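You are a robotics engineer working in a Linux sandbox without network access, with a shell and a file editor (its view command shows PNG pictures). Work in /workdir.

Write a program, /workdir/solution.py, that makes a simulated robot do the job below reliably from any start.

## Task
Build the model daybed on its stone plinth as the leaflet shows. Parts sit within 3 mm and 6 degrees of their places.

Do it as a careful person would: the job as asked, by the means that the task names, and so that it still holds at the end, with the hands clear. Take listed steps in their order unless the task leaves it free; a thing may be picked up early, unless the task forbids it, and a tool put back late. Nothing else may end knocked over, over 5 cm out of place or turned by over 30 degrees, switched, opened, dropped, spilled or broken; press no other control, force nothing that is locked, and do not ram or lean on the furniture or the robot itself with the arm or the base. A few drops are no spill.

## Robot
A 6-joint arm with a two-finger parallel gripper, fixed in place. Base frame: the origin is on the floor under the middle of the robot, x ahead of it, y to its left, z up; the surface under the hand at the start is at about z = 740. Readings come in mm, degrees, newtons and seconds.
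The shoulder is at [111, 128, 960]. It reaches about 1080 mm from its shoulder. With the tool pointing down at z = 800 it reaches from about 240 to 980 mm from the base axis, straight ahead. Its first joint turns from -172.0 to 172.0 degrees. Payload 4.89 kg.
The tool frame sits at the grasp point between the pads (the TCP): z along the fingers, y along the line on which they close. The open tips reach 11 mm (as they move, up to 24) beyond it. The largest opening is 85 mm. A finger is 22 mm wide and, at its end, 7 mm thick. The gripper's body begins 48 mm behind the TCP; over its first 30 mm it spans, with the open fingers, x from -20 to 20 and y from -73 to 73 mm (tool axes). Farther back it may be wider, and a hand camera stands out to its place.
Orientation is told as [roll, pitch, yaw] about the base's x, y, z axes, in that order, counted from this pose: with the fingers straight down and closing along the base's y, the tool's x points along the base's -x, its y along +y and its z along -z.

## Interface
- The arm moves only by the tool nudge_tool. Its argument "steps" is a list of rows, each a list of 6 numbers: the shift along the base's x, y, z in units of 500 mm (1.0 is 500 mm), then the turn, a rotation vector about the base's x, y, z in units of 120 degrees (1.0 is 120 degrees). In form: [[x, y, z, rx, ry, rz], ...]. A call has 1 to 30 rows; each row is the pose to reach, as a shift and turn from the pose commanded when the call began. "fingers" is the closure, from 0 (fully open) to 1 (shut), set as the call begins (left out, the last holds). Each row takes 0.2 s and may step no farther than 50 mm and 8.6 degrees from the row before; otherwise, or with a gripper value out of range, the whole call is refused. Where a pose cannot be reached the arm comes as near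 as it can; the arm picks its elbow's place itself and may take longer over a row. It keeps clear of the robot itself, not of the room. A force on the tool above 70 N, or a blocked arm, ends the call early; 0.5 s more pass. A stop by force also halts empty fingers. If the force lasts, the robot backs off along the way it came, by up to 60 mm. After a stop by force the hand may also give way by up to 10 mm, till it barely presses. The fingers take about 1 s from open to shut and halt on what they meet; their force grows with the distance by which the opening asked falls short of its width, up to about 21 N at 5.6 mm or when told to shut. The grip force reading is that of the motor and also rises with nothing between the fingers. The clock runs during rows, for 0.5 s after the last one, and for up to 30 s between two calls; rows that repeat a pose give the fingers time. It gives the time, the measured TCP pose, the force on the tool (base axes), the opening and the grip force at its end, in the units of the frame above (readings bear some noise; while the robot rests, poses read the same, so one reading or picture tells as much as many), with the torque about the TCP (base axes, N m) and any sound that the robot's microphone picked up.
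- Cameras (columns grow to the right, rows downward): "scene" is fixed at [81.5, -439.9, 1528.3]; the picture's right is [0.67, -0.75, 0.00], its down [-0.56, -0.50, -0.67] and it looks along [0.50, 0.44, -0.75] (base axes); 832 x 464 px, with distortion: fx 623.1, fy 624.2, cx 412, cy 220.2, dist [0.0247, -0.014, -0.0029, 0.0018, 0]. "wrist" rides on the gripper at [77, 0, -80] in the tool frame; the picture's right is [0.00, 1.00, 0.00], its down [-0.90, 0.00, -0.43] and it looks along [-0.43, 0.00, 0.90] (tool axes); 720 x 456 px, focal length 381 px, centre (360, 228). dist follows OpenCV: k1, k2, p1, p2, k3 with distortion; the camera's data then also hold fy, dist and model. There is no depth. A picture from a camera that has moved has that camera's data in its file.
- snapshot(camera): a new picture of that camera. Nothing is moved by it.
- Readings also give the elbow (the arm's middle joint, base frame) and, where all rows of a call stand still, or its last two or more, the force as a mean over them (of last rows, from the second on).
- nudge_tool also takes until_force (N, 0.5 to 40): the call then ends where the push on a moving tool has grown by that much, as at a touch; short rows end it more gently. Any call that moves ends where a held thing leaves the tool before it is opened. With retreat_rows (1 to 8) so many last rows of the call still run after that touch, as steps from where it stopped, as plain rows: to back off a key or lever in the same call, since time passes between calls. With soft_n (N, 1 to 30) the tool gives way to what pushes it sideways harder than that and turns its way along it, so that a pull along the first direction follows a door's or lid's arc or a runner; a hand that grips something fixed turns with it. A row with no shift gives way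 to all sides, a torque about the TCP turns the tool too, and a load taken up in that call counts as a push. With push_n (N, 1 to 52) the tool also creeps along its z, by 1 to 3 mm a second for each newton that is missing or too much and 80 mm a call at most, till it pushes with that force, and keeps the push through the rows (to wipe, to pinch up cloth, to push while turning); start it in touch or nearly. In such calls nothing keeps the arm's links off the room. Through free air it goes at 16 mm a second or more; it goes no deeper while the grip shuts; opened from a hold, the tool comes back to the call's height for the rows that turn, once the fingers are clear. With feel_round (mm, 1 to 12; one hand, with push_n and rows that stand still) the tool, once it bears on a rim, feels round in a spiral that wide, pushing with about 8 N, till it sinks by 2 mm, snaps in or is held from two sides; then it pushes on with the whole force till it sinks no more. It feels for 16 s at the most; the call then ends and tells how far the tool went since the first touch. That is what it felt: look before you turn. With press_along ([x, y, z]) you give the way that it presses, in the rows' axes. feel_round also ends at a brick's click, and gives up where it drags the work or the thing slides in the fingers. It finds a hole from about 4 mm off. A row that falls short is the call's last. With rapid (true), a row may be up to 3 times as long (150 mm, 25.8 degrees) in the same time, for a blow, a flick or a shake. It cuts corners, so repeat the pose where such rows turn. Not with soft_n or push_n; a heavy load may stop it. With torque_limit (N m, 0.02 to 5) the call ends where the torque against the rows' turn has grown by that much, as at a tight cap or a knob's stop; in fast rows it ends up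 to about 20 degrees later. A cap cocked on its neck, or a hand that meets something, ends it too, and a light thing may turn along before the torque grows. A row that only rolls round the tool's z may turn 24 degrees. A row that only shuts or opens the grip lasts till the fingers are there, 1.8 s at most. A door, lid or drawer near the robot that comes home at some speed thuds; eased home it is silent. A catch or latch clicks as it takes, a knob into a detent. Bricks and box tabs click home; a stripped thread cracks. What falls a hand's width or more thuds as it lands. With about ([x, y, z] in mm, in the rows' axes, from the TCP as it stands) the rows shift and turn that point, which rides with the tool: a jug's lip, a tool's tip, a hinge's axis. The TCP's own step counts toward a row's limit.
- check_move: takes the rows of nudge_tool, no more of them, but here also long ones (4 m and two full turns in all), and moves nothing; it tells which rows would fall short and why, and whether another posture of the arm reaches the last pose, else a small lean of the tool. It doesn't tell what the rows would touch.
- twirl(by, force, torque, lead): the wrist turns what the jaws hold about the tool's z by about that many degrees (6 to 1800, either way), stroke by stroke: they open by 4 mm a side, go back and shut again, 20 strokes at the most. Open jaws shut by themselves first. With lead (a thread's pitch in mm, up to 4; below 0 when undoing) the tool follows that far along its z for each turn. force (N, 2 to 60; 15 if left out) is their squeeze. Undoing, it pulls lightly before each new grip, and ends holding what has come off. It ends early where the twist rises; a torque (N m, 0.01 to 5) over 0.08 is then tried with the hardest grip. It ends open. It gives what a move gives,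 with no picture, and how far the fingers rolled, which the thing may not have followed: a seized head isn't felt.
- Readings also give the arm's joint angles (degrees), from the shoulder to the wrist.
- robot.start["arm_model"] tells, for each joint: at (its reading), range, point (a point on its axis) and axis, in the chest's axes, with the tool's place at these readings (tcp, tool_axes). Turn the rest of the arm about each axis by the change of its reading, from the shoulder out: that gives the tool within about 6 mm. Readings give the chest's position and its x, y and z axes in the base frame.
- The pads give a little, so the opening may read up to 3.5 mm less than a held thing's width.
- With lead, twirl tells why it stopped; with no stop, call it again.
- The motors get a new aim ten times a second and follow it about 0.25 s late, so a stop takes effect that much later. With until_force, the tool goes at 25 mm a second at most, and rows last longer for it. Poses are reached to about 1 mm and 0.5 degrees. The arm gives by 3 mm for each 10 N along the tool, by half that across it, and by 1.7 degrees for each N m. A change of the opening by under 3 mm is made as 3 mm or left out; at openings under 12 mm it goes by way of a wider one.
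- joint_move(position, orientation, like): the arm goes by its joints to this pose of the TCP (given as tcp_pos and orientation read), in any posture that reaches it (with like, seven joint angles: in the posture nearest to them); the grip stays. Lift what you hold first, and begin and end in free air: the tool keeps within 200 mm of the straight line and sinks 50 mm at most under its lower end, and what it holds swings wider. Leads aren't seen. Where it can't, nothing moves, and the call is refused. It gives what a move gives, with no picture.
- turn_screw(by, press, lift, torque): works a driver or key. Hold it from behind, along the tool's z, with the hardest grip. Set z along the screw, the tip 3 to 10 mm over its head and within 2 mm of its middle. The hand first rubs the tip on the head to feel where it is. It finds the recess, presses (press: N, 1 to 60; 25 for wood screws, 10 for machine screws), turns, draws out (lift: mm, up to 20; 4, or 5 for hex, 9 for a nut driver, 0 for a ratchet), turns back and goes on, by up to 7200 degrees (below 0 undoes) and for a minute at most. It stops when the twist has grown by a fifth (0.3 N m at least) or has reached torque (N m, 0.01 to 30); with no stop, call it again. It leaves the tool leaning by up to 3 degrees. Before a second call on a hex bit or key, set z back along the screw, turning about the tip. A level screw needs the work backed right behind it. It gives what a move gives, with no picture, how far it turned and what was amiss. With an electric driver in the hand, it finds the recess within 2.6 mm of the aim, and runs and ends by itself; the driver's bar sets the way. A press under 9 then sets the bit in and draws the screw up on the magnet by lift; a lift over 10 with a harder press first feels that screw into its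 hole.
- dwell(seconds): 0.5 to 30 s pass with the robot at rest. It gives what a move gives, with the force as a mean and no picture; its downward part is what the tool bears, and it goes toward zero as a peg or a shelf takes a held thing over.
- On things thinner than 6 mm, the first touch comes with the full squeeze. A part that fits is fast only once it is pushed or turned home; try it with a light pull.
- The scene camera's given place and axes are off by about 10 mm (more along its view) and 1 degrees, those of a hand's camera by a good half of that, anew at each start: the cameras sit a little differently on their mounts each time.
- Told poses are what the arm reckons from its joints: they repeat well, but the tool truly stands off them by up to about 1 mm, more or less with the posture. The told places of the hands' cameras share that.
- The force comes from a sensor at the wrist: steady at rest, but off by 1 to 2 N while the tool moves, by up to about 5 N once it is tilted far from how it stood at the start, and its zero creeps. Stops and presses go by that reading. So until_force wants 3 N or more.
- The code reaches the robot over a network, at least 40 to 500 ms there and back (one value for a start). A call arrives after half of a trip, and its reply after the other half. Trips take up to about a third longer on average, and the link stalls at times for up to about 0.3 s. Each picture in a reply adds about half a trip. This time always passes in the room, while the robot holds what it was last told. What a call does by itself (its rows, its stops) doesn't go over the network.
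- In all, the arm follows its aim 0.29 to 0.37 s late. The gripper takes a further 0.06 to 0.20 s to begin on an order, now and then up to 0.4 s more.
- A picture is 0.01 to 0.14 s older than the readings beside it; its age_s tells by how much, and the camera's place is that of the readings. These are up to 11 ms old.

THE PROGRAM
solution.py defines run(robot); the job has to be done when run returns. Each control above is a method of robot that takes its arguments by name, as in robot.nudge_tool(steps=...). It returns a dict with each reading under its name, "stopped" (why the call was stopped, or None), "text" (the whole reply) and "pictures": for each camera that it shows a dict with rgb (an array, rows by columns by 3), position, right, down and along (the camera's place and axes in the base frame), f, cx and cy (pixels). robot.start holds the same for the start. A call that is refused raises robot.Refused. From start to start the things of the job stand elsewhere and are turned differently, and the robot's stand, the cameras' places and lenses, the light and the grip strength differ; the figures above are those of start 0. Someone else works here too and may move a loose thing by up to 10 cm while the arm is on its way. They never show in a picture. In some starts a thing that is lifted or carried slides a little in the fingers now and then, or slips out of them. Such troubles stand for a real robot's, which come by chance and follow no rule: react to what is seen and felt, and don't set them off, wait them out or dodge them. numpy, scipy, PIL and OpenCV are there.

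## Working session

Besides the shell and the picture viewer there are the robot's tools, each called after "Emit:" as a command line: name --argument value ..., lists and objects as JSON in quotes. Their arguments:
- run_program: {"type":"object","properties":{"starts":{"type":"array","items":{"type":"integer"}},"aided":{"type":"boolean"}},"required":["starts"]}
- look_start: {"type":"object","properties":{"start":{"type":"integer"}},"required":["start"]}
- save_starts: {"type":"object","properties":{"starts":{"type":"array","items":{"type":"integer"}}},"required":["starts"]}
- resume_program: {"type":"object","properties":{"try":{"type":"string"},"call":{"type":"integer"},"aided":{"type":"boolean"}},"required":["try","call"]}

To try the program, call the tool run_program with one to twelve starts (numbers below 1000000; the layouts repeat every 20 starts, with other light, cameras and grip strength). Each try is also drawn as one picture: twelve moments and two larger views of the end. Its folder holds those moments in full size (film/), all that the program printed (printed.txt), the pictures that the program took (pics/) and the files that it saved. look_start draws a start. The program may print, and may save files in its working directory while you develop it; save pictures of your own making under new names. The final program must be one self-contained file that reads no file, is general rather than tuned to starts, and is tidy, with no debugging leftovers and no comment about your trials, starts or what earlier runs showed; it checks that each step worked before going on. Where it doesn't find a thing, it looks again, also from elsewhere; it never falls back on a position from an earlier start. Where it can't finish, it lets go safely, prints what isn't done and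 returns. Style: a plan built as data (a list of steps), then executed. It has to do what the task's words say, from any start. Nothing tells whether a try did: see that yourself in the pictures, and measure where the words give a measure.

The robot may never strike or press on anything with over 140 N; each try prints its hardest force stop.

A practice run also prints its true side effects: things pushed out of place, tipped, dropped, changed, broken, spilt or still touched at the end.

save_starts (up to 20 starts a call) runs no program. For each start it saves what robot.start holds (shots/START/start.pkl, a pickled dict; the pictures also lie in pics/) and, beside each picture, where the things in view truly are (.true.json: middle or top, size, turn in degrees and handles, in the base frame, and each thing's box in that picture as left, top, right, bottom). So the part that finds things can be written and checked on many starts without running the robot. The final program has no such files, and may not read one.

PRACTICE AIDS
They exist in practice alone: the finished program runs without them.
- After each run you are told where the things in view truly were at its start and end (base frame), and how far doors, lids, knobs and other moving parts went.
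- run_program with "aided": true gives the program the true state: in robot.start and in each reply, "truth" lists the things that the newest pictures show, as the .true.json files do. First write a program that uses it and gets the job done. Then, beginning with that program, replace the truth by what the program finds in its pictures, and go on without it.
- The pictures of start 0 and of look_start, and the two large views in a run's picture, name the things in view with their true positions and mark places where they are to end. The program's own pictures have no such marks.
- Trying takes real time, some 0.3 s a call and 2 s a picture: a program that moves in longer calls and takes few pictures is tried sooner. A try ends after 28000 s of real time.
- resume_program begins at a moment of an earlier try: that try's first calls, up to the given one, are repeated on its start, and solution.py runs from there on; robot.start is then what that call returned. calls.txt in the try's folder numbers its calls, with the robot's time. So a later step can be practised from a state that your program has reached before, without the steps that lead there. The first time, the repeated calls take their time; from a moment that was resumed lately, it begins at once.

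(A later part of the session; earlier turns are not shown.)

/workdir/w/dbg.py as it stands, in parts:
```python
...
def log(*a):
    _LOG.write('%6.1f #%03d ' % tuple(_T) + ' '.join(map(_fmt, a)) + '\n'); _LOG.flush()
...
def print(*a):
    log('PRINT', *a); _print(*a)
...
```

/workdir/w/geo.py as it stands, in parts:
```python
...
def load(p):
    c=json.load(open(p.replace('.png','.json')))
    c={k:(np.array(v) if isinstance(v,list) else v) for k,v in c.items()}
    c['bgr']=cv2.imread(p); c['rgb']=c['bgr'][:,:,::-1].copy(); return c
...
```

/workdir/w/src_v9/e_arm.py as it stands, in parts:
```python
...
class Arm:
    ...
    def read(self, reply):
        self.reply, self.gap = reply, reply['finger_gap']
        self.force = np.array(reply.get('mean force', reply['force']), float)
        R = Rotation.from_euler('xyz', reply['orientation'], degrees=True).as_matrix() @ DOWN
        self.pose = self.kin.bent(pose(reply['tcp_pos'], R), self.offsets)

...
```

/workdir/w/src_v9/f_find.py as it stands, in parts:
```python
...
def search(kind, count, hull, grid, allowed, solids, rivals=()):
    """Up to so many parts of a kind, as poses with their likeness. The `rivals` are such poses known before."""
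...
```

Emit:
run_program --starts '[212,213,214,215,216,217,218,219,220,221]'

```text
start 212: the program ran to its end; ended at 817 s after 467 calls; force stops 0; side effects: none; picture: runs/066_start212/film.png
truly, at the start (base frame, mm): stone plinth middle [646.0, 180.0, 748.0], turned -91.0 degrees; model leg middle [771.0, -88.0, 770.0], turned 142.0 degrees; model leg middle [518.0, 201.0, 770.0], turned 101.0 degrees; model leg middle [857.0, 41.0, 770.0], turned -105.0 degrees; model leg middle [801.0, -208.0, 770.0], turned 168.0 degrees; short apron middle [958.0, -109.0, 751.0], turned 95.0 degrees; long apron middle [750.0, 183.0, 756.0], turned -90.0 degrees; short apron middle [865.0, -42.0, 761.0], turned -90.0 degrees; long apron middle [800.0, 183.0, 756.0], turned -90.0 degrees; seat frame middle [661.0, 404.0, 746.0], turned -1.0 degrees; yellow model pad middle [741.0, 527.0, 746.0], turned 176.0 degrees; red model pad middle [436.0, 469.0, 746.0], turned -40.0 degrees; model backrest middle [855.0, 183.0, 764.0], turned -90.0 degrees; model armrest middle [605.0, -66.0, 760.0], turned 0.0 degrees; model armrest middle [605.0, -112.0, 760.0], turned 0.0 degrees; model bolster middle [440.0, -128.0, 747.0], turned 176.0 degrees
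truly, at the end (base frame, mm): stone plinth middle [646.0, 180.0, 748.0], turned -91.0 degrees; model leg middle [600.0, 76.0, 776.0], turned 89.0 degrees; model leg middle [602.0, 285.0, 776.0], turned 179.0 degrees; model leg middle [690.0, 75.0, 776.0], turned -91.0 degrees; short apron middle [644.0, 75.0, 785.0], turned 179.0 degrees; long apron middle [600.0, 180.0, 785.0], turned 89.0 degrees; seat frame middle [646.0, 180.0, 802.0], turned -91.0 degrees; yellow model pad middle [627.0, 181.0, 810.0], turned 89.0 degrees; red model pad middle [665.0, 181.0, 810.0], turned 89.0 degrees; model backrest middle [693.0, 180.0, 820.0], turned -91.0 degrees; model armrest middle [640.0, 74.0, 816.0], turned -1.0 degrees; model armrest middle [642.0, 286.0, 816.0], turned -1.0 degrees; model bolster middle [645.0, 97.0, 823.0], turned -91.0 degrees; model cushion middle [646.0, 231.0, 823.0], turned -90.0 degrees; model bolster middle [647.0, 267.0, 823.0], turned 89.0 degrees; model cushion middle [646.0, 131.0, 823.0], turned -91.0 degrees

start 213: the program ran to its end; ended at 1028 s after 528 calls; force stops 0; side effects: none; picture: runs/066_start213/film.png
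truly, at the start (base frame, mm): stone plinth middle [440.0, -386.0, 748.0], turned -2.0 degrees; model leg middle [373.0, -818.0, 770.0], turned 132.0 degrees; model leg middle [466.0, -715.0, 749.0], turned -146.0 degrees; model leg middle [175.0, -543.0, 770.0], turned 13.0 degrees; model leg middle [253.0, -450.0, 770.0], turned -70.0 degrees; short apron middle [347.0, -735.0, 751.0], turned -141.0 degrees; long apron middle [589.0, -542.0, 756.0], turned -135.0 degrees; short apron middle [511.0, -783.0, 761.0], turned -135.0 degrees; long apron middle [624.0, -578.0, 756.0], turned -135.0 degrees; seat frame middle [690.0, -324.0, 746.0], turned -41.0 degrees; red model pad middle [855.0, -249.0, 746.0], turned -48.0 degrees; model backrest middle [663.0, -617.0, 764.0], turned -135.0 degrees; model armrest middle [310.0, -616.0, 760.0], turned -45.0 degrees; model armrest middle [278.0, -648.0, 760.0], turned -45.0 degrees; model bolster middle [537.0, -887.0, 747.0], turned -162.0 degrees; model cushion middle [211.0, -768.0, 747.0], turned 133.0 degrees
truly, at the end (base frame, mm): stone plinth middle [440.0, -386.0, 748.0], turned -2.0 degrees; model leg middle [335.0, -427.0, 776.0], turned 88.0 degrees; model leg middle [338.0, -337.0, 776.0], turned 178.0 degrees; model leg middle [543.0, -434.0, 776.0], turned 88.0 degrees; short apron middle [336.0, -383.0, 785.0], turned 88.0 degrees; long apron middle [439.0, -431.0, 785.0], turned -2.0 degrees; seat frame middle [440.0, -386.0, 802.0], turned -2.0 degrees; yellow model pad middle [440.0, -406.0, 810.0], turned -2.0 degrees; red model pad middle [440.0, -368.0, 810.0], turned -2.0 degrees; model backrest middle [442.0, -339.0, 820.0], turned -2.0 degrees; model armrest middle [546.0, -395.0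, 816.0], turned 88.0 degrees; model armrest middle [334.0, -388.0, 816.0], turned 88.0 degrees; model bolster middle [526.0, -388.0, 823.0], turned 178.0 degrees; model cushion middle [489.0, -387.0, 823.0], turned -92.0 degrees; model bolster middle [354.0, -383.0, 823.0], turned 178.0 degrees; model cushion middle [390.0, -384.0, 823.0], turned 88.0 degrees

start 214: the program ran to its end; ended at 1333 s after 624 calls; force stops 0; side effects: none; picture: runs/066_start214/film.png
truly, at the start (base frame, mm): stone plinth middle [633.0, 52.0, 748.0], turned -90.0 degrees; model leg middle [926.0, -234.0, 770.0], turned 118.0 degrees; model leg middle [650.0, -109.0, 770.0], turned 4.0 degrees; model leg middle [417.0, -38.0, 770.0], turned 29.0 degrees; model leg middle [694.0, -333.0, 770.0], turned 172.0 degrees; short apron middle [815.0, -192.0, 761.0], turned -90.0 degrees; long apron middle [836.0, 273.0, 751.0], turned -106.0 degrees; short apron middle [912.0, -284.0, 751.0], turned -165.0 degrees; long apron middle [800.0, 33.0, 756.0], turned -90.0 degrees; seat frame middle [644.0, 258.0, 746.0], turned 0.0 degrees; yellow model pad middle [662.0, 373.0, 746.0], turned -1.0 degrees; red model pad middle [612.0, 438.0, 746.0], turned 3.0 degrees; model backrest middle [855.0, 33.0, 764.0], turned -90.0 degrees; model armrest middle [605.0, -216.0, 760.0], turned 0.0 degrees; model armrest middle [605.0, -262.0, 760.0], turned 0.0 degrees; model bolster middle [702.0, -233.0, 747.0], turned -131.0 degrees
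truly, at the end (base frame, mm): stone plinth middle [633.0, 52.0, 748.0], turned -90.0 degrees; model leg middle [679.0, -52.0, 776.0], turned -180.0 degrees; model leg middle [587.0, 155.0, 776.0], turned 1.0 degrees; model leg middle [589.0, -53.0, 776.0], turned 90.0 degrees; short apron middle [635.0, -53.0, 785.0], turned -180.0 degrees; seat frame middle [633.0, 52.0, 802.0], turned -90.0 degrees; yellow model pad middle [614.0, 51.0, 810.0], turned -89.0 degrees; red model pad middle [652.0, 53.0, 810.0], turned 90.0 degrees; model backrest middle [681.0, 52.0, 820.0], turned -90.0 degrees; model armrest middle [629.0, -54.0, 816.0], turned 0.0 degrees; model armrest middle [627.0, 158.0, 816.0], turned 1.0 degrees; model bolster middle [634.0, -33.0, 823.0], turned -89.0 degrees; model cushion middle [634.0, 1.0, 823.0], turned 91.0 degrees; model bolster middle [632.0, 138.0, 823.0], turned -90.0 degrees; model cushion middle [633.0, 101.0, 823.0], turned 90.0 degrees; model table middle [633.0, 52.0, 828.0], turned -89.0 degrees
Trying again: the short apron is not in the fingers
Trying again: the short apron is not in the fingers
Trying again: the short apron is not where it was
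Trying again: the short apron is not in the fingers
Trying again: the cushion is not in the fingers
Trying again: the backrest is not in the fingers
Trying again: the backrest is not in the fingers

start 215: the program ran to its end; ended at 908 s after 481 calls; force stops 0; side effects: none; picture: runs/066_start215/film.png
truly, at the start (base frame, mm): stone plinth middle [612.0, 182.0, 748.0], turned -175.0 degrees; model leg middle [570.0, 325.0, 770.0], turned 172.0 degrees; model leg middle [708.0, 51.0, 770.0], turned -180.0 degrees; model leg middle [799.0, -116.0, 770.0], turned 47.0 degrees; model leg middle [827.0, -76.0, 770.0], turned 110.0 degrees; short apron middle [865.0, -42.0, 761.0], turned -90.0 degrees; long apron middle [800.0, 183.0, 756.0], turned -90.0 degrees; short apron middle [915.0, -42.0, 761.0], turned -90.0 degrees; long apron middle [850.0, 183.0, 756.0], turned -90.0 degrees; seat frame middle [722.0, 377.0, 746.0], turned 4.0 degrees; yellow model pad middle [681.0, 525.0, 746.0], turned 2.0 degrees; red model pad middle [663.0, 595.0, 746.0], turned -4.0 degrees; model backrest middle [905.0, 183.0, 764.0], turned -90.0 degrees; model armrest middle [655.0, -66.0, 760.0], turned 0.0 degrees; model armrest middle [655.0, -112.0, 760.0], turned 0.0 degrees; model bolster middle [514.0, 39.0, 747.0], turned 7.0 degrees
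truly, at the end (base frame, mm): stone plinth middle [612.0, 182.0, 748.0], turned -175.0 degrees; model leg middle [720.0, 146.0, 776.0], turned -175.0 degrees; model leg middle [512.0, 127.0, 776.0], turned 95.0 degrees; long apron middle [616.0, 136.0, 785.0], turned 5.0 degrees; seat frame middle [612.0, 182.0, 802.0], turned -175.0 degrees; yellow model pad middle [610.0, 201.0, 810.0], turned 5.0 degrees; red model pad middle [614.0, 162.0, 810.0], turned 5.0 degrees; model backrest middle [616.0, 134.0, 820.0], turned -175.0 degrees; model armrest middle [506.0, 177.0, 816.0], turned -85.0 degrees; model armrest middle [717.0, 196.0, 816.0], turned -85.0 degrees; model bolster middle [527.0, 173.0, 823.0], turned -175.0 degrees; model cushion middle [661.0, 186.0, 823.0], turned -175.0 degrees; model bolster middle [697.0, 189.0, 823.0], turned -175.0 degrees; model cushion middle [562.0, 177.0, 823.0], turned 95.0 degrees; model table middle [611.0, 182.0, 828.0], turned -175.0 degrees

start 216: the program ran to its end; ended at 948 s after 500 calls; force stops 0; side effects: none; picture: runs/066_start216/film.png
truly, at the start (base frame, mm): stone plinth middle [572.0, 163.0, 748.0], turned -92.0 degrees; model leg middle [412.0, -49.0, 770.0], turned 130.0 degrees; model leg middle [419.0, -181.0, 770.0], turned 111.0 degrees; model leg middle [721.0, -65.0, 770.0], turned -44.0 degrees; model leg middle [441.0, 220.0, 770.0], turned 39.0 degrees; short apron middle [939.0, -98.0, 751.0], turned 3.0 degrees; long apron middle [700.0, 183.0, 756.0], turned -90.0 degrees; short apron middle [814.0, -183.0, 751.0], turned 18.0 degrees; long apron middle [750.0, 183.0, 756.0], turned -90.0 degrees; seat frame middle [509.0, 454.0, 746.0], turned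 170.0 degrees; yellow model pad middle [796.0, 492.0, 746.0], turned 177.0 degrees; red model pad middle [631.0, 583.0, 746.0], turned -1.0 degrees; model backrest middle [805.0, 183.0, 764.0], turned -90.0 degrees; model armrest middle [555.0, -66.0, 760.0], turned 0.0 degrees; model armrest middle [555.0, -112.0, 760.0], turned 0.0 degrees; model bolster middle [664.0, -115.0, 747.0], turned 85.0 degrees
truly, at the end (base frame, mm): stone plinth middle [572.0, 163.0, 748.0], turned -92.0 degrees; model leg middle [532.0, 268.0, 776.0], turned 178.0 degrees; model leg middle [523.0, 60.0, 776.0], turned -2.0 degrees; model leg middle [613.0, 57.0, 776.0], turned 178.0 degrees; short apron middle [567.0, 58.0, 785.0], turned 178.0 degrees; long apron middle [618.0, 160.0, 785.0], turned 87.0 degrees; long apron middle [527.0, 164.0, 785.0], turned 87.0 degrees; seat frame middle [573.0, 162.0, 802.0], turned -92.0 degrees; yellow model pad middle [553.0, 164.0, 810.0], turned -92.0 degrees; red model pad middle [591.0, 162.0, 810.0], turned -92.0 degrees; model backrest middle [620.0, 161.0, 820.0], turned -92.0 degrees; model armrest middle [564.0, 57.0, 816.0], turned -2.0 degrees; model armrest middle [572.0, 269.0, 816.0], turned -2.0 degrees; model bolster middle [577.0, 248.0, 823.0], turned 88.0 degrees; model cushion middle [571.0, 113.0, 823.0], turned 178.0 degrees; model bolster middle [569.0, 76.0, 823.0], turned -92.0 degrees

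start 217: the program ran to its end; ended at 777 s after 477 calls; force stops 0; side effects: none; picture: runs/066_start217/film.png
truly, at the start (base frame, mm): stone plinth middle [733.0, 27.0, 748.0], turned -88.0 degrees; model leg middle [868.0, -151.0, 770.0], turned 19.0 degrees; model leg middle [599.0, 65.0, 770.0], turned 21.0 degrees; model leg middle [819.0, -256.0, 770.0], turned -97.0 degrees; model leg middle [801.0, -208.0, 770.0], turned 77.0 degrees; short apron middle [807.0, -323.0, 751.0], turned -38.0 degrees; long apron middle [850.0, 33.0, 756.0], turned -90.0 degrees; short apron middle [930.0, -319.0, 751.0], turned 127.0 degrees; long apron middle [900.0, 33.0, 756.0], turned -90.0 degrees; seat frame middle [715.0, 249.0, 746.0], turned -7.0 degrees; yellow model pad middle [742.0, 367.0, 746.0], turned -179.0 degrees; red model pad middle [694.0, 439.0, 746.0], turned 7.0 degrees; model backrest middle [955.0, 33.0, 764.0], turned -90.0 degrees; model armrest middle [705.0, -216.0, 760.0], turned 0.0 degrees; model armrest middle [705.0, -262.0, 760.0], turned 0.0 degrees; model bolster middle [614.0, -48.0, 747.0], turned -177.0 degrees
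truly, at the end (base frame, mm): stone plinth middle [733.0, 27.0, 748.0], turned -88.0 degrees; model leg middle [781.0, -75.0, 776.0], turned 2.0 degrees; model leg middle [691.0, -78.0, 776.0], turned 92.0 degrees; model leg middle [685.0, 130.0, 776.0], turned 91.0 degrees; long apron middle [688.0, 26.0, 785.0], turned 92.0 degrees; short apron middle [736.0, -77.0, 785.0], turned -178.0 degrees; seat frame middle [733.0, 28.0, 802.0], turned -88.0 degrees; yellow model pad middle [713.0, 28.0, 810.0], turned -88.0 degrees; red model pad middle [751.0, 29.0, 810.0], turned 91.0 degrees; model backrest middle [780.0, 30.0, 820.0], turned 92.0 degrees; model armrest middle [731.0, -78.0, 816.0], turned 2.0 degrees; model armrest middle [725.0, 134.0, 816.0], turned 2.0 degrees; model bolster middle [735.0, -57.0, 823.0], turned -88.0 degrees; model cushion middle [731.0, 77.0, 823.0], turned 90.0 degrees; model bolster middle [730.0, 114.0, 823.0], turned 91.0 degrees; model cushion middle [735.0, -23.0, 823.0], turned 93.0 degrees

start 218: the program ran to its end; ended at 918 s after 538 calls; force stops 0; side effects: none; picture: runs/066_start218/film.png
truly, at the start (base frame, mm): stone plinth middle [467.0, -364.0, 748.0], turned -64.0 degrees; model leg middle [312.0, -587.0, 764.0], turned -35.0 degrees; model leg middle [494.0, -801.0, 773.0], turned -30.0 degrees; model leg middle [297.0, -733.0, 770.0], turned 55.0 degrees; model leg middle [249.0, -503.0, 770.0], turned 32.0 degrees; short apron middle [476.0, -747.0, 761.0], turned -135.0 degrees; long apron middle [589.0, -542.0, 756.0], turned -135.0 degrees; short apron middle [183.0, -736.0, 751.0], turned -33.0 degrees; long apron middle [624.0, -578.0, 756.0], turned -135.0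 degrees; seat frame middle [684.0, -320.0, 746.0], turned -43.0 degrees; yellow model pad middle [738.0, -217.0, 746.0], turned -46.0 degrees; red model pad middle [801.0, -178.0, 746.0], turned -43.0 degrees; model backrest middle [663.0, -617.0, 764.0], turned -135.0 degrees; model armrest middle [310.0, -616.0, 760.0], turned -45.0 degrees; model armrest middle [278.0, -648.0, 760.0], turned -45.0 degrees; model bolster middle [353.0, -803.0, 747.0], turned 72.0 degrees
truly, at the end (base frame, mm): stone plinth middle [467.0, -365.0, 748.0], turned -64.0 degrees; model leg middle [471.0, -478.0, 776.0], turned -155.0 degrees; model leg middle [462.0, -252.0, 776.0], turned 116.0 degrees; model leg middle [381.0, -291.0, 776.0], turned -154.0 degrees; short apron middle [421.0, -271.0, 785.0], turned -154.0 degrees; long apron middle [425.0, -384.0, 785.0], turned -64.0 degrees; short apron middle [511.0, -458.0, 785.0], turned 26.0 degrees; seat frame middle [466.0, -365.0, 802.0], turned -64.0 degrees; yellow model pad middle [449.0, -374.0, 810.0], turned -64.0 degrees; red model pad middle [484.0, -357.0, 810.0], turned -64.0 degrees; model backrest middle [508.0, -344.0, 820.0], turned -64.0 degrees; model armrest middle [508.0, -463.0, 816.0], turned 26.0 degrees; model armrest middle [415.0, -272.0, 816.0], turned 25.0 degrees; model bolster middle [505.0, -442.0, 823.0], turned 116.0 degrees; model cushion middle [443.0, -320.0, 823.0], turned 116.0 degrees; model bolster middle [429.0, -289.0, 823.0], turned -64.0 degrees
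Trying again: the fingers met something over the seat frame

start 219: the program ran to its end; ended at 971 s after 522 calls; force stops 0; side effects: none; picture: runs/066_start219/film.png
truly, at the start (base frame, mm): stone plinth middle [628.0, 36.0, 748.0], turned -90.0 degrees; model leg middle [524.0, 99.0, 770.0], turned 155.0 degrees; model leg middle [684.0, -232.0, 770.0], turned -123.0 degrees; model leg middle [508.0, -297.0, 770.0], turned 20.0 degrees; model leg middle [512.0, -83.0, 770.0], turned -43.0 degrees; short apron middle [682.0, -345.0, 751.0], turned -6.0 degrees; long apron middle [750.0, 33.0, 756.0], turned -90.0 degrees; short apron middle [865.0, -192.0, 761.0], turned -90.0 degrees; long apron middle [800.0, 33.0, 756.0], turned -90.0 degrees; seat frame middle [555.0, 303.0, 746.0], turned 176.0 degrees; yellow model pad middle [797.0, 285.0, 746.0], turned 116.0 degrees; red model pad middle [610.0, 428.0, 746.0], turned 11.0 degrees; model backrest middle [855.0, 33.0, 764.0], turned -90.0 degrees; model armrest middle [605.0, -216.0, 760.0], turned 0.0 degrees; model armrest middle [605.0, -262.0, 760.0], turned 0.0 degrees; model bolster middle [881.0, -324.0, 747.0], turned -112.0 degrees
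truly, at the end (base frame, mm): stone plinth middle [628.0, 36.0, 748.0], turned -90.0 degrees; model leg middle [583.0, 140.0, 776.0], turned 90.0 degrees; model leg middle [584.0, -68.0, 776.0], turned -90.0 degrees; model leg middle [674.0, -68.0, 776.0], turned 90.0 degrees; short apron middle [629.0, -69.0, 785.0], turned 0.0 degrees; long apron middle [674.0, 36.0, 785.0], turned -90.0 degrees; seat frame middle [628.0, 36.0, 802.0], turned -90.0 degrees; yellow model pad middle [609.0, 37.0, 810.0], turned -90.0 degrees; red model pad middle [647.0, 36.0, 810.0], turned -90.0 degrees; model backrest middle [675.0, 37.0, 820.0], turned -90.0 degrees; model armrest middle [624.0, -70.0, 816.0], turned 0.0 degrees; model armrest middle [623.0, 142.0, 816.0], turned 0.0 degrees; model bolster middle [629.0, -50.0, 823.0], turned -89.0 degrees; model cushion middle [628.0, 87.0, 823.0], turned 91.0 degrees; model bolster middle [627.0, 122.0, 823.0], turned -89.0 degrees; model cushion middle [629.0, -14.0, 823.0], turned 90.0 degrees
Trying again: the armrest is not in the fingers
Trying again: the armrest lies a little differently
Trying again: the armrest is not where it was
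Trying again: the armrest is not in the fingers

start 220: the program ran to its end; ended at 917 s after 515 calls; force stops 0; side effects: none; picture: runs/066_start220/film.png
truly, at the start (base frame, mm): stone plinth middle [574.0, 81.0, 748.0], turned -91.0 degrees; model leg middle [697.0, -79.0, 770.0], turned 59.0 degrees; model leg middle [596.0, -344.0, 770.0], turned -73.0 degrees; model leg middle [818.0, -234.0, 770.0], turned -10.0 degrees; model leg middle [423.0, 185.0, 770.0], turned -143.0 degrees; short apron middle [561.0, -242.0, 751.0], turned -1.0 degrees; long apron middle [700.0, 83.0, 756.0], turned -90.0 degrees; short apron middle [815.0, -142.0, 761.0], turned -90.0 degrees; long apron middle [750.0, 83.0, 756.0], turned -90.0 degrees; seat frame middle [604.0, 306.0, 746.0], turned -5.0 degrees; yellow model pad middle [653.0, 414.0, 746.0], turned 3.0 degrees; red model pad middle [608.0, 499.0, 746.0], turned 1.0 degrees; model backrest middle [805.0, 83.0, 764.0], turned -90.0 degrees; model armrest middle [555.0, -166.0, 760.0], turned 0.0 degrees; model armrest middle [555.0, -212.0, 760.0], turned 0.0 degrees; model bolster middle [676.0, -182.0, 747.0], turned -48.0 degrees
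truly, at the end (base frame, mm): stone plinth middle [574.0, 81.0, 748.0], turned -91.0 degrees; model leg middle [531.0, 186.0, 776.0], turned 88.0 degrees; model leg middle [526.0, -22.0, 776.0], turned 178.0 degrees; seat frame middle [573.0, 80.0, 802.0], turned -91.0 degrees; yellow model pad middle [554.0, 81.0, 810.0], turned 89.0 degrees; red model pad middle [592.0, 79.0, 810.0], turned -92.0 degrees; model backrest middle [620.0, 79.0, 820.0], turned 88.0 degrees; model armrest middle [571.0, 186.0, 816.0], turned -1.0 degrees; model armrest middle [566.0, -26.0, 816.0], turned -1.0 degrees; model bolster middle [571.0, -6.0, 823.0], turned -91.0 degrees; model cushion middle [575.0, 130.0, 823.0], turned 178.0 degrees; model bolster middle [576.0, 166.0, 823.0], turned -91.0 degrees; model cushion middle [573.0, 31.0, 823.0], turned 179.0 degrees; model table middle [574.0, 80.0, 828.0], turned 88.0 degrees

start 221: the program ran to its end; ended at 990 s after 486 calls; force stops 0; side effects: none; picture: runs/066_start221/film.png
truly, at the start (base frame, mm): stone plinth middle [596.0, 139.0, 748.0], turned 26.0 degrees; model leg middle [559.0, 306.0, 770.0], turned -171.0 degrees; model leg middle [860.0, -20.0, 770.0], turned 58.0 degrees; model leg middle [696.0, -210.0, 770.0], turned -64.0 degrees; model leg middle [678.0, -153.0, 770.0], turned -178.0 degrees; short apron middle [916.0, -129.0, 756.0], turned -125.0 degrees; long apron middle [850.0, 183.0, 756.0], turned -90.0 degrees; short apron middle [1035.0, -145.0, 751.0], turned -68.0 degrees; long apron middle [900.0, 183.0, 756.0], turned -90.0 degrees; seat frame middle [805.0, 405.0, 746.0], turned 6.0 degrees; yellow model pad middle [847.0, 529.0, 746.0], turned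 0.0 degrees; red model pad middle [745.0, 594.0, 746.0], turned 6.0 degrees; model backrest middle [955.0, 183.0, 764.0], turned -90.0 degrees; model armrest middle [705.0, -66.0, 760.0], turned 0.0 degrees; model armrest middle [705.0, -112.0, 760.0], turned 0.0 degrees; model bolster middle [934.0, -210.0, 747.0], turned -88.0 degrees
truly, at the end (base frame, mm): stone plinth middle [596.0, 139.0, 748.0], turned 26.0 degrees; model leg middle [483.0, 134.0, 776.0], turned 26.0 degrees; model leg middle [522.0, 53.0, 776.0], turned 116.0 degrees; model leg middle [709.0, 144.0, 776.0], turned -64.0 degrees; short apron middle [502.0, 93.0, 785.0], turned -64.0 degrees; long apron middle [616.0, 98.0, 785.0], turned 26.0 degrees; seat frame middle [597.0, 139.0, 802.0], turned 26.0 degrees; yellow model pad middle [606.0, 122.0, 810.0], turned 26.0 degrees; red model pad middle [589.0, 156.0, 810.0], turned 26.0 degrees; model backrest middle [576.0, 181.0, 820.0], turned -154.0 degrees; model armrest middle [503.0, 88.0, 816.0], turned 116.0 degrees; model armrest middle [694.0, 181.0, 816.0], turned 116.0 degrees; model bolster middle [673.0, 176.0, 823.0], turned 26.0 degrees; model cushion middle [552.0, 116.0, 823.0], turned -154.0 degrees; model bolster middle [519.0, 101.0, 823.0], turned -154.0 degrees; model cushion middle [642.0, 160.0, 823.0], turned -64.0 degrees
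```

```bash
cd /workdir && awk '/STEP bolster/{p=1} p' runs/066_start212/log.txt | grep -v "model \|miss \|held " | cut -c1-170; cat src/g_room.py | sed -n 1,148p
```

```text
 545.6 #090 STEP bolster (-86 0 76) from [ 606. -209.  747.] cost 0.1 w16 tip[0, 0, 3] tilt 0/0 gaps 34/28 drop 0.0
 549.9 #091     confirm [-0.26  0.17  0.07] 0.11 0.70
 555.5 #091     took short 0.33 error [-0.55 -0.23  0.23] gap 16.10 force [0.15 0.52 0.42]
 566.5 #094     in short 0.35 force [-0.1  0.8  4. ] at [ 0.14  0.13 -0.4  -0.01  0.19 -0.09]
 569.8 #095     inspect [-0.1   0.56  0.09  0.05  0.42 -1.65] 0.58 0.56
 569.8 #095 STEP bolster (86 0 76) from [ 440. -128.  747.] cost 0.1 w16 tip[0, 0, 3] tilt 0/0 gaps 34/28 drop 0.0
 574.6 #096     confirm [-0.25  0.18 -0.01] 0.01 0.70
 579.9 #096     took short -0.18 error [ 0.06 -0.29 -0.29] gap 16.10 force [0.14 0.36 0.05]
 594.5 #101   !stopped stopped in row 3: the force on the tool changed by as much as was asked; the commanded pose now lies on the row's line, as far along as the tool go
 594.5 #101     in short -0.35 force [0.4 0.3 0.7] at [ 0.24  0.15 -0.35  0.08  0.1  -0.13]
 597.8 #102     inspect [-0.27  0.16  0.29  0.02  0.43 -0.  ] 0.58 0.60
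 597.8 #102 STEP low table (0 0 76) from [421. -33. 752.] cost 0.3 w46 tip[0, 0, 12] tilt 0/0 gaps 64/58 drop 0.0
 604.3 #103     confirm [-0.06 -0.11 -0.35] 0.06 0.92
 610.2 #103     took short 0.03 error [-0.41  0.54  0.03] gap 46.10 force [-0.21  0.49  0.31]
 629.0 #109   !stopped stopped in row 3: the force on the tool changed by as much as was asked; the commanded pose now lies on the row's line, as far along as the tool go
 629.0 #109     in short -0.73 force [0.5 0.4 0.4] at [ 0.37  0.59 -0.73 -0.01  0.02 -0.08]
 632.5 #110     inspect [ 0.44  0.22 -0.85 -0.36  0.62 -0.4 ] 0.57 0.69
 632.5 #110 STEP cushion (-50 0 76) from [ 770. -142.  746.] cost 0.1 w36 tip[0, 0, 3] tilt 0/0 gaps 54/48 drop 0.0
 638.0 #111     confirm [ 0.06  0.6  -0.13] 0.64 0.69
 643.0 #111     took short 0.22 error [0.83 0.03 0.12] gap 35.50 force [0.13 0.58 0.34]
 654.0 #114   !stopped stopped in row 3: the force on the tool changed by as much as was asked; the commanded pose now lies on the row's line, as far along as the tool go
 654.0 #114     in short -0.16 force [0.  0.6 0.6] at [-0.02 -0.09 -0.16  0.1  -0.33  0.23]
 657.4 #115     inspect [-0.01 -0.4   0.29 -0.27 -0.32  0.17] 0.58 0.60
 657.4 #115 STEP cushion (50 0 76) from [ 854. -151.  746.] cost 0.1 w36 tip[0, 0, 3] tilt 0/0 gaps 54/48 drop 0.0
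 664.4 #116     confirm [ 0.5  -0.55 -0.1 ] 0.13 0.68
 669.5 #116     took short -0.71 error [-0.06 -0.2  -0.61] gap 35.50 force [-0.02  0.58 -0.09]
 680.2 #119   !stopped stopped in row 3: the force on the tool changed by as much as was asked; the commanded pose now lies on the row's line, as far along as the tool go
 680.2 #119     in short 0.18 force [0.4 0.8 1. ] at [ 0.29 -0.52  0.18 -0.19 -0.22 -0.13]
 683.7 #120     inspect [ 0.77 -0.24  0.31  0.32 -0.14 -0.94] 0.40 0.55
 683.7 #120 STEP backrest (0 47 58) from [855. 183. 764.] cost 0.3 w8 tip[45, 0, 24] tilt 0/0 gaps 26/20 drop 0.0
 688.5 #121     confirm [-0.09 -0.08  0.03] 0.09 0.93
 694.4 #121     took short -0.06 error [ 0.38 -0.61  0.04] gap 7.90 force [0.34 0.56 0.37]
 709.3 #127     in short 0.94 force [-1.4  1.1  4.6] at [ 0.15 -0.05 -0.31  0.1  -0.13  0.03]
 718.2 #127     pressed 0.82 [-0.9  0.8  5.1]
 719.8 #128     inspect [-0.2  -0.47  0.15  0.31  0.03 -0.1 ] 0.51 0.53
 719.8 #128 STEP armrest (-106 -5 58) from [ 605. -112.  760.] cost 2.5 w8 tip[0, 0, 30] tilt 0/0 gaps 26/20 drop 5.5
 726.6 #129     confirm [ 0.15  0.16 -0.03] 0.07 0.94
 731.5 #129     took short -0.00 error [-0.44  0.11  0.09] gap 7.90 force [-0.06  0.42 -0.13]
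 753.2 #136     in short -0.09 force [-0.3  0.8 -0.1] at [ 0.03 -0.46 -0.09 -0.21 -0.2  -0.13]
 761.4 #136   !stopped stopped in row 4: the force on the tool changed by as much as was asked; the commanded pose now lies on the row's line, as far along as the tool go
 761.4 #136     pressed 0.09 [0.1 0.6 0.9]
 763.0 #137     inspect [ 0.29 -0.03 -0.21  0.01  0.09 -0.46] 0.50 0.51
 763.0 #137 STEP armrest (106 -5 58) from [605. -66. 760.] cost 2.5 w8 tip[0, 0, 28] tilt 0/0 gaps 26/20 drop 5.5
 767.1 #138     confirm [ 0.07  0.21 -0.  ] 0.13 0.93
 772.2 #138     took short 0.17 error [ 0.09 -0.18 -0.23] gap 7.90 force [ 0.11  0.55 -0.14]
 785.4 #143     in short -0.19 force [-0.1  1.4  0.5] at [-0.01 -0.21 -0.19 -0.22 -0.3  -0.27]
 793.9 #143   !stopped stopped in row 5: the force on the tool changed by as much as was asked; the commanded pose now lies on the row's line, as far along as the tool go
 793.9 #143     pressed 0.30 [0.4 0.7 0.8]
 795.5 #144     inspect [ 0.44 -0.09  0.11 -0.06  0.28 -0.14] 0.45 0.49
 809.9 #148   check low table [645.8  180.13 827.08] [ 0.31  1.24 -0.06  0.    0.   -1.12] 0.65
 809.9 #148     seated 0.41 [ 0.31  1.24 -0.06  0.    0.   -1.12]
 809.9 #148   check bolster [646.62 266.13 822.33] [ 0.12  0.92  0.48  0.   -0.   -0.67] 0.72
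 809.9 #148     seated 0.48 [ 0.12  0.92  0.48  0.   -0.   -0.67]
 809.9 #148   check bolster [644.98  94.14 822.33] [-0.1   2.39  0.78 -0.    0.   -0.47] 0.70
 809.9 #148     seated 0.28 [-0.1   2.39  0.78 -0.    0.   -0.47]
 809.9 #148   check cushion [645.32 130.14 820.68] [ 0.4   0.97  0.95 -0.    0.   -0.14] 0.73
 809.9 #148     seated 0.58 [ 0.4   0.97  0.95 -0.    0.   -0.14]
 809.9 #148   check cushion [646.28 230.13 820.68] [-0.12  0.48  1.45 -0.    0.   -0.28] 0.75
 809.9 #148     seated 0.64 [-0.12  0.48  1.45 -0.    0.   -0.28]
 809.9 #148   missing []
 816.9 #148 END cpu 123.36 rss 307
# ---------------------------------------------------------------- the room

@dataclass(eq=False)
class Thing:
    """A part of the kit, where it is believed to be, and the step that has built it in."""
    kind: Kind
    pose: np.ndarray
    built: object = None

    @property
    def placed(self):
        return self.kind.solid, self.pose

    @property
    def middle(self):
        return carry(self.pose, self.kind.solid.middle)


class Room:
    """What is known of the bench and all that stands on it."""

    def __init__(self, plinth):
        self.plinth, self.bench = plinth, None
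        self.holders, self.clutter, self.things = [], [], []

    def solids(self, *without):
        return ([(PLINTH, self.plinth)] * (self.plinth is not None) + self.holders + self.clutter
                + [thing.placed for thing in self.things if thing not in without])

    def loose(self, kind=None):
        return [thing for thing in self.things if not thing.built and kind in (None, thing.kind)]

    def missing(self, kind):
        return kind.count - sum(thing.kind is kind for thing in self.things)

    def open_steps(self, plan):
        return [step for step in plan if not any(thing.built is step for thing in self.things)]

    def seat_of(self, step):
        """Where a step's part belongs; for one that goes into the seat frame, by where that has come to lie."""
        frames = [t for t in self.things if t.built and t.built is not step and t.kind.solid is FRAME and step.depth]
        return (frames[0].pose @ inverse(frames[0].built.seat) if frames else self.plinth) @ step.seat

    def in_place(self, step, T, tolerance=2.0):
        """Is a pose near enough to a step's seat? No part can lie lower than that, whatever it seems."""
        seat = step.kind.nearest(self.seat_of(step), T)
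        T = shifted(T, np.clip(seat[2, 3] - T[2, 3], 0, 3) * Z)
        return same_pose(step.kind, T, seat, tolerance, 8) and abs(step_between(seat, T)[5]) < np.radians(2 * tolerance)

    def engaged(self, step, T):
        """Must a part that seems to be at this pose be in its seat? Just beside it, a firm one stands higher."""
        seat, middle = self.seat_of(step), step.kind.solid.middle
        return step.firm and same_pose(step.kind, T, seat, 11, 14) and (carry(T, middle) - carry(seat, middle))[2] < 2.5

    def reseat(self, thing, T):
        """Takes a built part's place and turn from a measured pose; its height is that of its seat."""
        thing.pose = levelled(shifted(T, (self.seat_of(thing.built) - T)[2, 3] * Z))

    def settled(self, kind, T):
        """A pose that all but stands in a holder or rests on the table, brought to that height."""
        for place in RACKED.get(kind.name, ()):
            if same_pose(kind, T, self.bench @ place, 6, 3):
                return pose((*T[:2, 3], TABLE + place[2, 3]), turn(Z, bearing(T[:3, 0])))
        gap = carry(T, kind.solid.corners)[:, 2].min() - TABLE
        return shifted(T, -gap * Z) if gap < 1.6 and np.abs(T[2, :3]).max() > 0.999 else T

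    def on_plinth(self, thing):
        return bool(near_by(*thing.placed, [(PLINTH_SPACE, self.plinth)], 3))

    def least_likeness(self, thing):
        """Less will do for a soft part, and on the model, where a part is seen against its own colour."""
        return FAINT if thing.kind.soft or self.on_plinth(thing) else LIKELY

    def move_model(self, plinth):
        for thing in self.things:
            if thing.built:
                thing.pose = plinth @ inverse(self.plinth) @ thing.pose
        self.plinth = plinth

    def chart(self, *without):
        return Relief(Grid((-300, -1200), (1300, 900), 4.0), self.solids(*without))

    def close_up(self, point, *without):
        return Relief(around(point, 270, 1.0), self.solids(*without))

    def on_bench(self, points):
        local = carry(inverse(self.bench), points)
        return ((local >= BENCH.min(0)) & (local <= BENCH.max(0)))[..., :2].all(-1)

    def free_places(self, thing, R, count=4):
        """Poses of a thing so turned, in each heading that fits, on a few roomy spots of the table within reach."""
        solid, chart = thing.kind.solid, self.chart(thing)
        points = chart.grid.points(*np.indices(chart.grid.shape))
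        clearance = ndimage.distance_transform_edt((chart.layer(0) < TABLE + 1) & self.on_bench(points))
        spots = points[::3, ::3][clearance[::3, ::3] > 5]
        reach = np.hypot(spots[:, 0], spots[:, 1])
        poses = [resting(solid, turn(Z, yaw) @ R, (0, 0)) for yaw in range(0, 360, 30)]
        room = np.array([clearance[chart.grid.cells(spots[:, None] + carry(T, solid.skin(20.0)))].min(1)
                         for T in poses]) * chart.grid.cell
        merit = room.clip(0, 70).mean(0) - np.abs(reach - 620) / 12 - np.linalg.norm(spots - thing.middle, axis=1) / 60
        merit[(reach < 380) | (reach > 880) | (np.abs(bearing(spots.T)) > 76) | (room.max(0) < 20)] = -np.inf
        places = []
        for _ in range(count):
            if np.isfinite(merit).any():
                best = merit.argmax()
                places += [shifted(T, spots[best] * (1, 1, 0)) for T, gap in zip(poses, room[:, best]) if gap > 12]
                merit[np.linalg.norm(spots - spots[best], axis=1) < 70] = -np.inf
        return places


def route(arm, chart, goal, body, hub, anyhow):
    """Poses that take a body up, across and down to a goal that is known to be free, as clear of all as may be.

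    Where it is tight, the way bends toward the hub. If it must be gone `anyhow`, the least faulty one will do.
    """
    start, best = arm.aim, (np.inf, None)

    def raised(T, height, inward):
        return shifted(T, max(height - T[2, 3], 0) * Z + inward * unit((hub - T)[:3, 3] * (1, 1, 0)))

    def rise(T, via):
        """Straight up for the first bit, so that the hand is free before it moves aside."""
        return [T, shifted(T, min(via[2, 3] - T[2, 3], 30) * Z), via]

    low = min(start[2, 3], goal[2, 3])
    options = itertools.product(low + np.array([0, 40, 80, 130, 190, 260, 340]), *[(0, 70, 160)] * 2)
    for height, out, back in sorted(options, key=lambda o: o[0] + o[1] + o[2]):
        cost = (height - low + out + back) / 100
        if cost >= best[0]:
            break
        up, down = rise(start, raised(start, height, out)), rise(goal, raised(goal, height, back))[::-1]
        if not (anyhow or arm.kin.reaches(np.array(up[1:] + down), chart, 0).all()):
            continue
        up, down = ([T for a, b in zip(leg, leg[1:]) if apart(a, b)[0] > 1 for T in straight(a, b)]
                    for leg in (up, down))
        first, last = raised(start, height, out), raised(goal, height, back)
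        path = up + up[-1:] + arm.swing(first, last) + [last] * bool(down) + down
        poses = np.array(path)
        faults = (~arm.kin.reaches(poses, chart, 0)).sum()
        if anyhow or not faults:
            over_goal = np.abs(poses - goal)[:, :2].max((1, 2)) < 1e-3
            faults += ((chart.headroom(poses, body, 0) < 2) & ~over_goal).sum()
            cost += 0.6 * (chart.headroom(poses, body, 16) < 16).sum() + 20 * faults
            if cost < best[0] and (anyhow or not faults):
                best = cost, path
    return best[1]
```

```bash
cd /workdir && cat > w/t77.py <<'E'
import glob,re,pickle,numpy as np,collections
C=collections.defaultdict(list); O=collections.defaultdict(list)
num=lambda s:np.array([float(x) for x in s.split()])
for f in sorted(glob.glob('/workdir/runs/0[4-9]*/log.txt')):
    L=open(f).read().split('\n')
    idx=[i for i,l in enumerate(L) if 'STEP armrest' in l and 'from' in l]
    if len(idx)<2 or 'Giving' in ''.join(L): continue
    grips={}
    for i in idx:
        m=re.search(r'armrest \((\S+) .*tip\[(.*?)\] tilt (\S+) gaps (\S+) drop (\S+)',L[i]); grips[np.sign(float(m[1]))]=(m[2],m[5])
    S=open(f[:-7]+'state.pkl','rb'); d=None
    while True:
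        try: d=pickle.load(S)
        except Exception: break
    P=d['plinth']
    tail=L[idx[-1]:]
    seen={}
    for a,b in zip(tail,tail[1:]):
        m=re.search(r'check (bolster|cushion|low table) \[(.*?)\] \[.*\] (\S+)',a); n=re.search(r'seated \S+ \[(.*?)\]',b)
        if m and n:
            p=(num(m[2])-P[:3,3])@P[:3,:3]; s=num(n[1])[:3]@P[:3,:3]
            seen[m[1],np.sign(round(p[0]/30))]=s,float(m[3])
    for (k,side),(s,sc) in seen.items():
        O[k].append((np.hypot(*s[:2]),f.split('/')[-2],side,s[:2].round(1)))
        if k=='bolster': C[grips[side]].append(-side*s[0])
for k,v in C.items(): print(k,len(v),'inward mean %.2f sd %.2f'%(np.mean(v),np.std(v)),np.sort(v)[-5:].round(1))
for k,v in O.items(): print(k,len(v),'rms %.2f'%np.sqrt(np.mean([x[0]**2 for x in v]))); [print('   ',*x) for x in sorted(v,key=lambda x:-x[0])[:6]]
E
python3 w/t77.py; grep -n "armrest" -A8 src/c_parts.py | sed -n 1,40p; grep -n "^ARMREST\|^BOLSTER\|^CUSHION" -A4 src/c_parts.py; cat src/h_grip.py | sed -n 1,150p
```

```text
('0, 0, 28', '5.5') 33 inward mean 0.38 sd 0.73 [1.3 1.3 1.3 1.5 2.4]
('0, 0, 30', '5.5') 87 inward mean -0.16 sd 0.48 [0.7 0.8 0.9 0.9 1.3]
('33, 0, 30', '5.5') 2 inward mean -0.25 sd 0.13 [-0.4 -0.1]
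('33, 0, 28', '5.5') 3 inward mean 0.08 sd 0.37 [-0.3 -0.1  0.6]
('10, 0, 30', '5.5') 5 inward mean -0.09 sd 0.50 [-0.7 -0.6  0.1  0.3  0.5]
('10, 0, 28', '5.5') 2 inward mean 1.29 sd 0.79 [0.5 2.1]
low table 66 rms 0.63
    1.2781619094890442 066_start212 0 [-1.2  0.3]
    1.1617683498462879 048_start179 0 [0.9 0.8]
    1.1228387394292076 052_start183 0 [-1.1  0. ]
    1.0937142184727195 050_start177 0 [-0.1 -1.1]
    1.0756262822279934 052_start181 0 [ 1.1 -0.1]
    1.0045422708392568 047_start163 0 [-0.7 -0.7]
bolster 132 rms 0.82
    2.392080617141035 066_start212 1 [-2.4 -0.1]
    2.098794196013045 065_start204 1 [-2.1 -0.3]
    1.9911412306676184 044_start158 -1 [0.7 1.9]
    1.5935865712716817 043_start162 -1 [-0.3  1.6]
    1.5647505650961397 042_start147 -1 [ 1.5 -0.3]
    1.5103189732281799 043_start159 1 [-0.1 -1.5]
cushion 132 rms 0.83
    2.1135855917780866 042_start144 -1 [2.  0.8]
    1.8746069736517108 042_start150 1 [-1.9  0.1]
    1.8347421438120124 042_start150 -1 [-1.8 -0.2]
    1.6160051160898312 044_start158 1 [ 1.3 -1. ]
    1.610401908979001 050_start177 1 [ 0.5 -1.5]
    1.5982513261510354 055_start189 1 [-1.6  0.2]
73:RACKED = {'backrest': [pose((0, 0, 2))], 'armrest': [pose((x, -250, 2), turn(Z, 90)) for x in (249, 295)],
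74-          'long apron': [pose((0, y, 5)) for y in (-55, -105)]}
75-LEDGES = [pose((x, y, 22), turn(Z, yaw))
76-          for x, y, yaw in ((-114, -80, 180), (114, -80, 0), (170, -15, 180), (279, -15, 0))]
77-# The parts of another kit stand to the right: a rack of posts, a roof and a base.
78-OTHER_KIT = Solid([box((450, 590), (-314, -234), (0, 12), colour=PLAIN),
79-                   box((461, 579), (-307, -241), (0, 160), colour=PLAIN),
80-                   stack(*[([(520, -92) + radius * heading(a)[:2] for a in range(0, 360, 60)], z)
81-                           for radius, z in ((98, 0), (98, 14), (12, 70))], colour=PLAIN),
--
187:    Kind('armrest', ARMREST, 2, 1, rolled(0, 90, -90, 40, -40),
188-         [Pinch(1, both(4), (0, 10, 20, 33), (16, 24, 28, 30)), Pinch(1, both(4), (-35, -20), (16, 20), 0.5),
189-          Pinch(2, (10, 36), (33, 37), mirrored(1, 2.5), rough=True),
190-          Pinch(2, (10, 27), (-33, -37), mirrored(1, 2.5), 0.5, rough=True),
191-          Pinch(0, (-20, 47), range(-8, 9, 2), range(30, 45, 2), 1, rough=True)],
192-         rail=True, perches=propped(27, -23), parks=rolled(90, -90)),
193-    Kind('bolster', BOLSTER, 2, 2, rolled(0),
194-         [Pinch(1, both(8), mirrored(0, 12, 24), (3, 6)), Pinch(0, both(35), mirrored(0), (3, 6), 0.5, rough=True),
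195-          Pinch(1, both(8), mirrored(0, 12, 24, 36), (6, 9, 11), 1, rough=True),
47:BOLSTER = Solid([stack(*[(outline, z) for z in (0, 14.5)], colour=colour, rounded=True) for outline, colour in (
48-    (oblong(19.6, 7.6), CLOTH),
49-    *(([(s * x, y) for x, y in soft_oblong(34.5, 7.6, 3, 2) if x > 0] + [(s * 19.6, y) for y in both(7.6)], YELLOW)
50-      for s in (-1, 1)))],
51-    [rim([(x, y) for y in both(7)], 14.5) for x in both(19.6)], spacing=1.5)
52:CUSHION = Solid([stack(*[(soft_oblong(half, half, 8.2), z) for half, z in ((16, 0), (17.7, 5.5), (16.8, 11.2))],
53-                       colour=YELLOW, rounded=True)], spacing=1.5)
54-LOW_TABLE = Solid([box(both(35), both(23), (20, 24)), box(both(33), both(21), (14, 20))]
55-                  + [stack((oblong(3, 3, x, y), 0), (oblong(3, 3, x, y), 14))
56-                     for x in both(30) for y in both(18)], spacing=1.5)
--
59:ARMREST = Solid([box(both(47), both(4), (10, 27)), box((-20, 47), both(4), (27, 36)), tenon(20, 2.5)],
60-                spacing=1.5)
61-
62-
63-# The bench: fixed holders, told from the middle of the backrest's one, with y toward the leaflet.
# ---------------------------------------------------------------- choosing a grip

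HOVER = 60.0
STEEPEST = 62.0


@dataclass(eq=False)
class Grip:
    """The tool's pose in the frame of the part that it holds. In an `edgy` grip the part may swing round."""
    tool: np.ndarray
    width: float
    cost: float
    edgy: bool = False

    def holds(self, gap):
        return gap > 4 if self.edgy else abs(gap + 0.5 - self.width) < 3


@dataclass
class Move:
    """A thing, the grip to take it by and the pose to leave it in; it is let go `drop` above that."""
    cost: float
    thing: Thing
    grip: Grip
    goal: np.ndarray
    take_gap: float
    leave_gap: float
    drop: float


@functools.cache
def grips_of(kind, rough):
    """The grips, rough or not, in which the pads get a fair hold of a part."""
    solid, grips = kind.solid, []
    centre = solid.skin(3.0).mean(0)
    for pinch in [pinch for pinch in kind.pinches if pinch.rough == rough]:
        axes = turn(X, pinch.roll).T
        closing, (other, up) = axes[pinch.axis], np.delete(axes, pinch.axis, axis=0)
        width = np.ptp(pinch.faces)
        pads = np.array([(x, y, tip_reach(width) - z) for y in both(width / 2 - 1.3)
                         for x in np.arange(-10, 11, 2.0) for z in np.arange(0.5, 30)])
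        behind_tips = pads[:, 2] < tip_reach(width) - 2
        fingers = Solid(finger_pieces(round(width + 3))).skin(2.5)
        for lean, side in itertools.product(range(-180, 180, 10), (0, 180)):
            R = turn(closing, lean) @ np.array([np.cross(up, closing), closing, -up]).T @ turn(Z, side)
            for spot, height in itertools.product(pinch.spots, pinch.heights):
                tool = pose(np.mean(pinch.faces) * closing + spot * other + height * up - tip_reach(width) * R[:, 2], R)
                touching = solid.distance(carry(tool, pads)) < 0
                area, deep = (part.reshape(2, -1).sum(1).min() for part in (touching, touching & behind_tips))
                if area >= 7 and deep >= 2 and solid.distance(carry(tool, fingers)).min() > 0.8:
                    lever = np.linalg.norm(np.cross(carry(tool, pads[touching]).mean(0) - centre, closing))
                    facing = 0.004 * spot * (other @ R[:, 0])
                    grips.append(Grip(tool, width, pinch.cost + 12 / area + lever / 100 - facing))
    return grips


def edgy_grips(thing, relief):
    """Grips on whatever edges a part offers as it lies, where friction will hold them."""
    solid, grips = thing.kind.solid, []
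    points = carry(thing.pose, np.vstack([solid.skin(2.0), solid.edge_samples()[0]]))
    yaws = bearing(thing.pose[:3, :3] @ solid.lengthwise) + np.arange(0, 360, 45 if solid.radius < 45 else 90)
    for yaw, lean, roll in itertools.product(yaws, mirrored(0, 20, 40), mirrored(0, 10, 20, 35)):
        R = upright(np.zeros(3), yaw, lean)[:3, :3] @ turn(X, roll)
        local = points @ R
        for x in np.arange(local[:, 0].min(), local[:, 0].max(), 9):
            strip = local[np.abs(local[:, 0] - x) < 11]
            for tip in strip[:, 2].min() + np.arange(4, min(np.ptp(strip[:, 2]) + 4, 36), 1.5):
                held = strip[strip[:, 2] < tip]
                low, high = held[:, 1].min(), held[:, 1].max()
                tips = np.array([(x + dx, y, tip) for dx in both(11) for y in (low - 7, low, high, high + 7)])
                if relief.over(tips @ R.T, 0).min() < 1 or high - low > 76:
                    break
                inner = held[(held[:, 2] < tip - 1.5) & (np.abs(held[:, 0] - x) < 9.5)]
                a, b = (inner[np.abs(inner[:, 1] - side) < 0.4][:, ::2] for side in (low, high))
                if len(a) and len(b) and high - low > 5:
                    askew = np.degrees(np.arctan2(np.linalg.norm(a[:, None] - b, axis=2).min(), high - low))
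                    tool = pose(R @ (x, (low + high) / 2, tip - tip_reach(high - low)), R)
                    bite = tip - max(a[:, 1].min(), b[:, 1].min())
                    cost = askew / 15 + abs(x - local[:, 0].mean()) / 30 + 2 / bite
                    grips += [Grip(inverse(thing.pose) @ tool, high - low, cost, True)] * int(askew < 28)
    return grips


def way_out(tool):
    """The way nearest to straight up in which the open jaws can leave a part; also for a stack of poses."""
    closing = tool[..., :3, 1]
    return unit(Z - closing * closing[..., 2:])


def reach_cost(kin, chart, tools, fine=False):
    """The cost of having the tool at these poses and over them; infinite where the arm can't.

    Upright tools with level jaws cost least. For `fine` work the camera has to look down from above.
    """
    tilt = np.degrees(np.arccos(np.clip(-tools[:, 2, 2], -1, 1)))
    allowed = (tilt < 36) & (tools[:, 2, 0] > -0.35) if fine else tilt < STEEPEST
    for rise in (0, HOVER + 15):
        lifted = tools.copy()
        lifted[:, :3, 3] += rise * way_out(tools)
        allowed &= kin.reaches(lifted, chart)
    q = kin.solve(lifted)[0]
    cost = ((tilt / 35) ** 2 + tilt / 50 + np.abs(tools[:, 2, 1])
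            + ramp(-q[:, 2], -35, -12) + 0.4 * ramp(np.abs(q[:, 5]), 120, 169))
    return np.where(allowed, cost, np.inf)


def jaw_room(relief, solid, T, grip, spares):
    """The cheapest opening at which the hand can come down on a part or leave it: (cost, opening)."""
    tool = T @ grip.tool
    way = way_out(tool)
    passed = [shifted(tool, rise * way) for rise in ((0,) if way[2] > 0.995 else (0, 12, 30, HOVER))]
    shut = relief.tightness(tool, hand_skin(round(grip.width)))
    best = np.inf, None
    for spare, cost in spares:
        gap = min(round(grip.width + spare), 85)
        if shut + cost < best[0]:
            cost += max(shut, *(relief.tightness(P, hand_skin(gap)) for P in passed))
            hand = carry(grip.tool, hand_skin(gap, 4.0))
            hand = hand[np.linalg.norm(hand - solid.middle, axis=1) < solid.radius + 45]
            if cost < best[0] and all(solid.distance(hand + rise * way @ T[:3, :3]).min() > 0.8
                                      for rise in (0, 6, 14, 26, 40)):
                best = cost, gap
    return best


TAKING, LEAVING = ((18, 0), (12, 0.15), (7, 0.5)), ((12, 0), (6, 0.2))


def plan_move(kin, room, thing, goals, drops=(0,), without=(), limit=np.inf, rough=None):
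    """The best way to bring a thing to one of some poses, or None. Things in `without` count as gone.

    If it need not be done finely, the `rough` grips that may be used as well are given.
    """
    solid, grips = thing.kind.solid, grips_of(thing.kind, False) + (rough or [])
    tools, chart = np.array([grip.tool for grip in grips]), room.chart(thing, *without)
    costs = reach_cost(kin, chart, thing.pose @ tools) + [grip.cost for grip in grips]
    usable = np.flatnonzero(np.isfinite(costs))
    if not len(usable) or not len(goals):
        return None
    costs = costs[usable, None] + np.array([reach_cost(kin, chart, goal @ tools[usable], rough is None)
                                            for goal in goals]).T

    @functools.cache
    def relief(x, y):
        return room.close_up(np.array([x, y]), thing, *without)

    @functools.cache
    def taking(grip):
        return jaw_room(relief(*thing.middle[:2]), solid, thing.pose, grip, TAKING)
```

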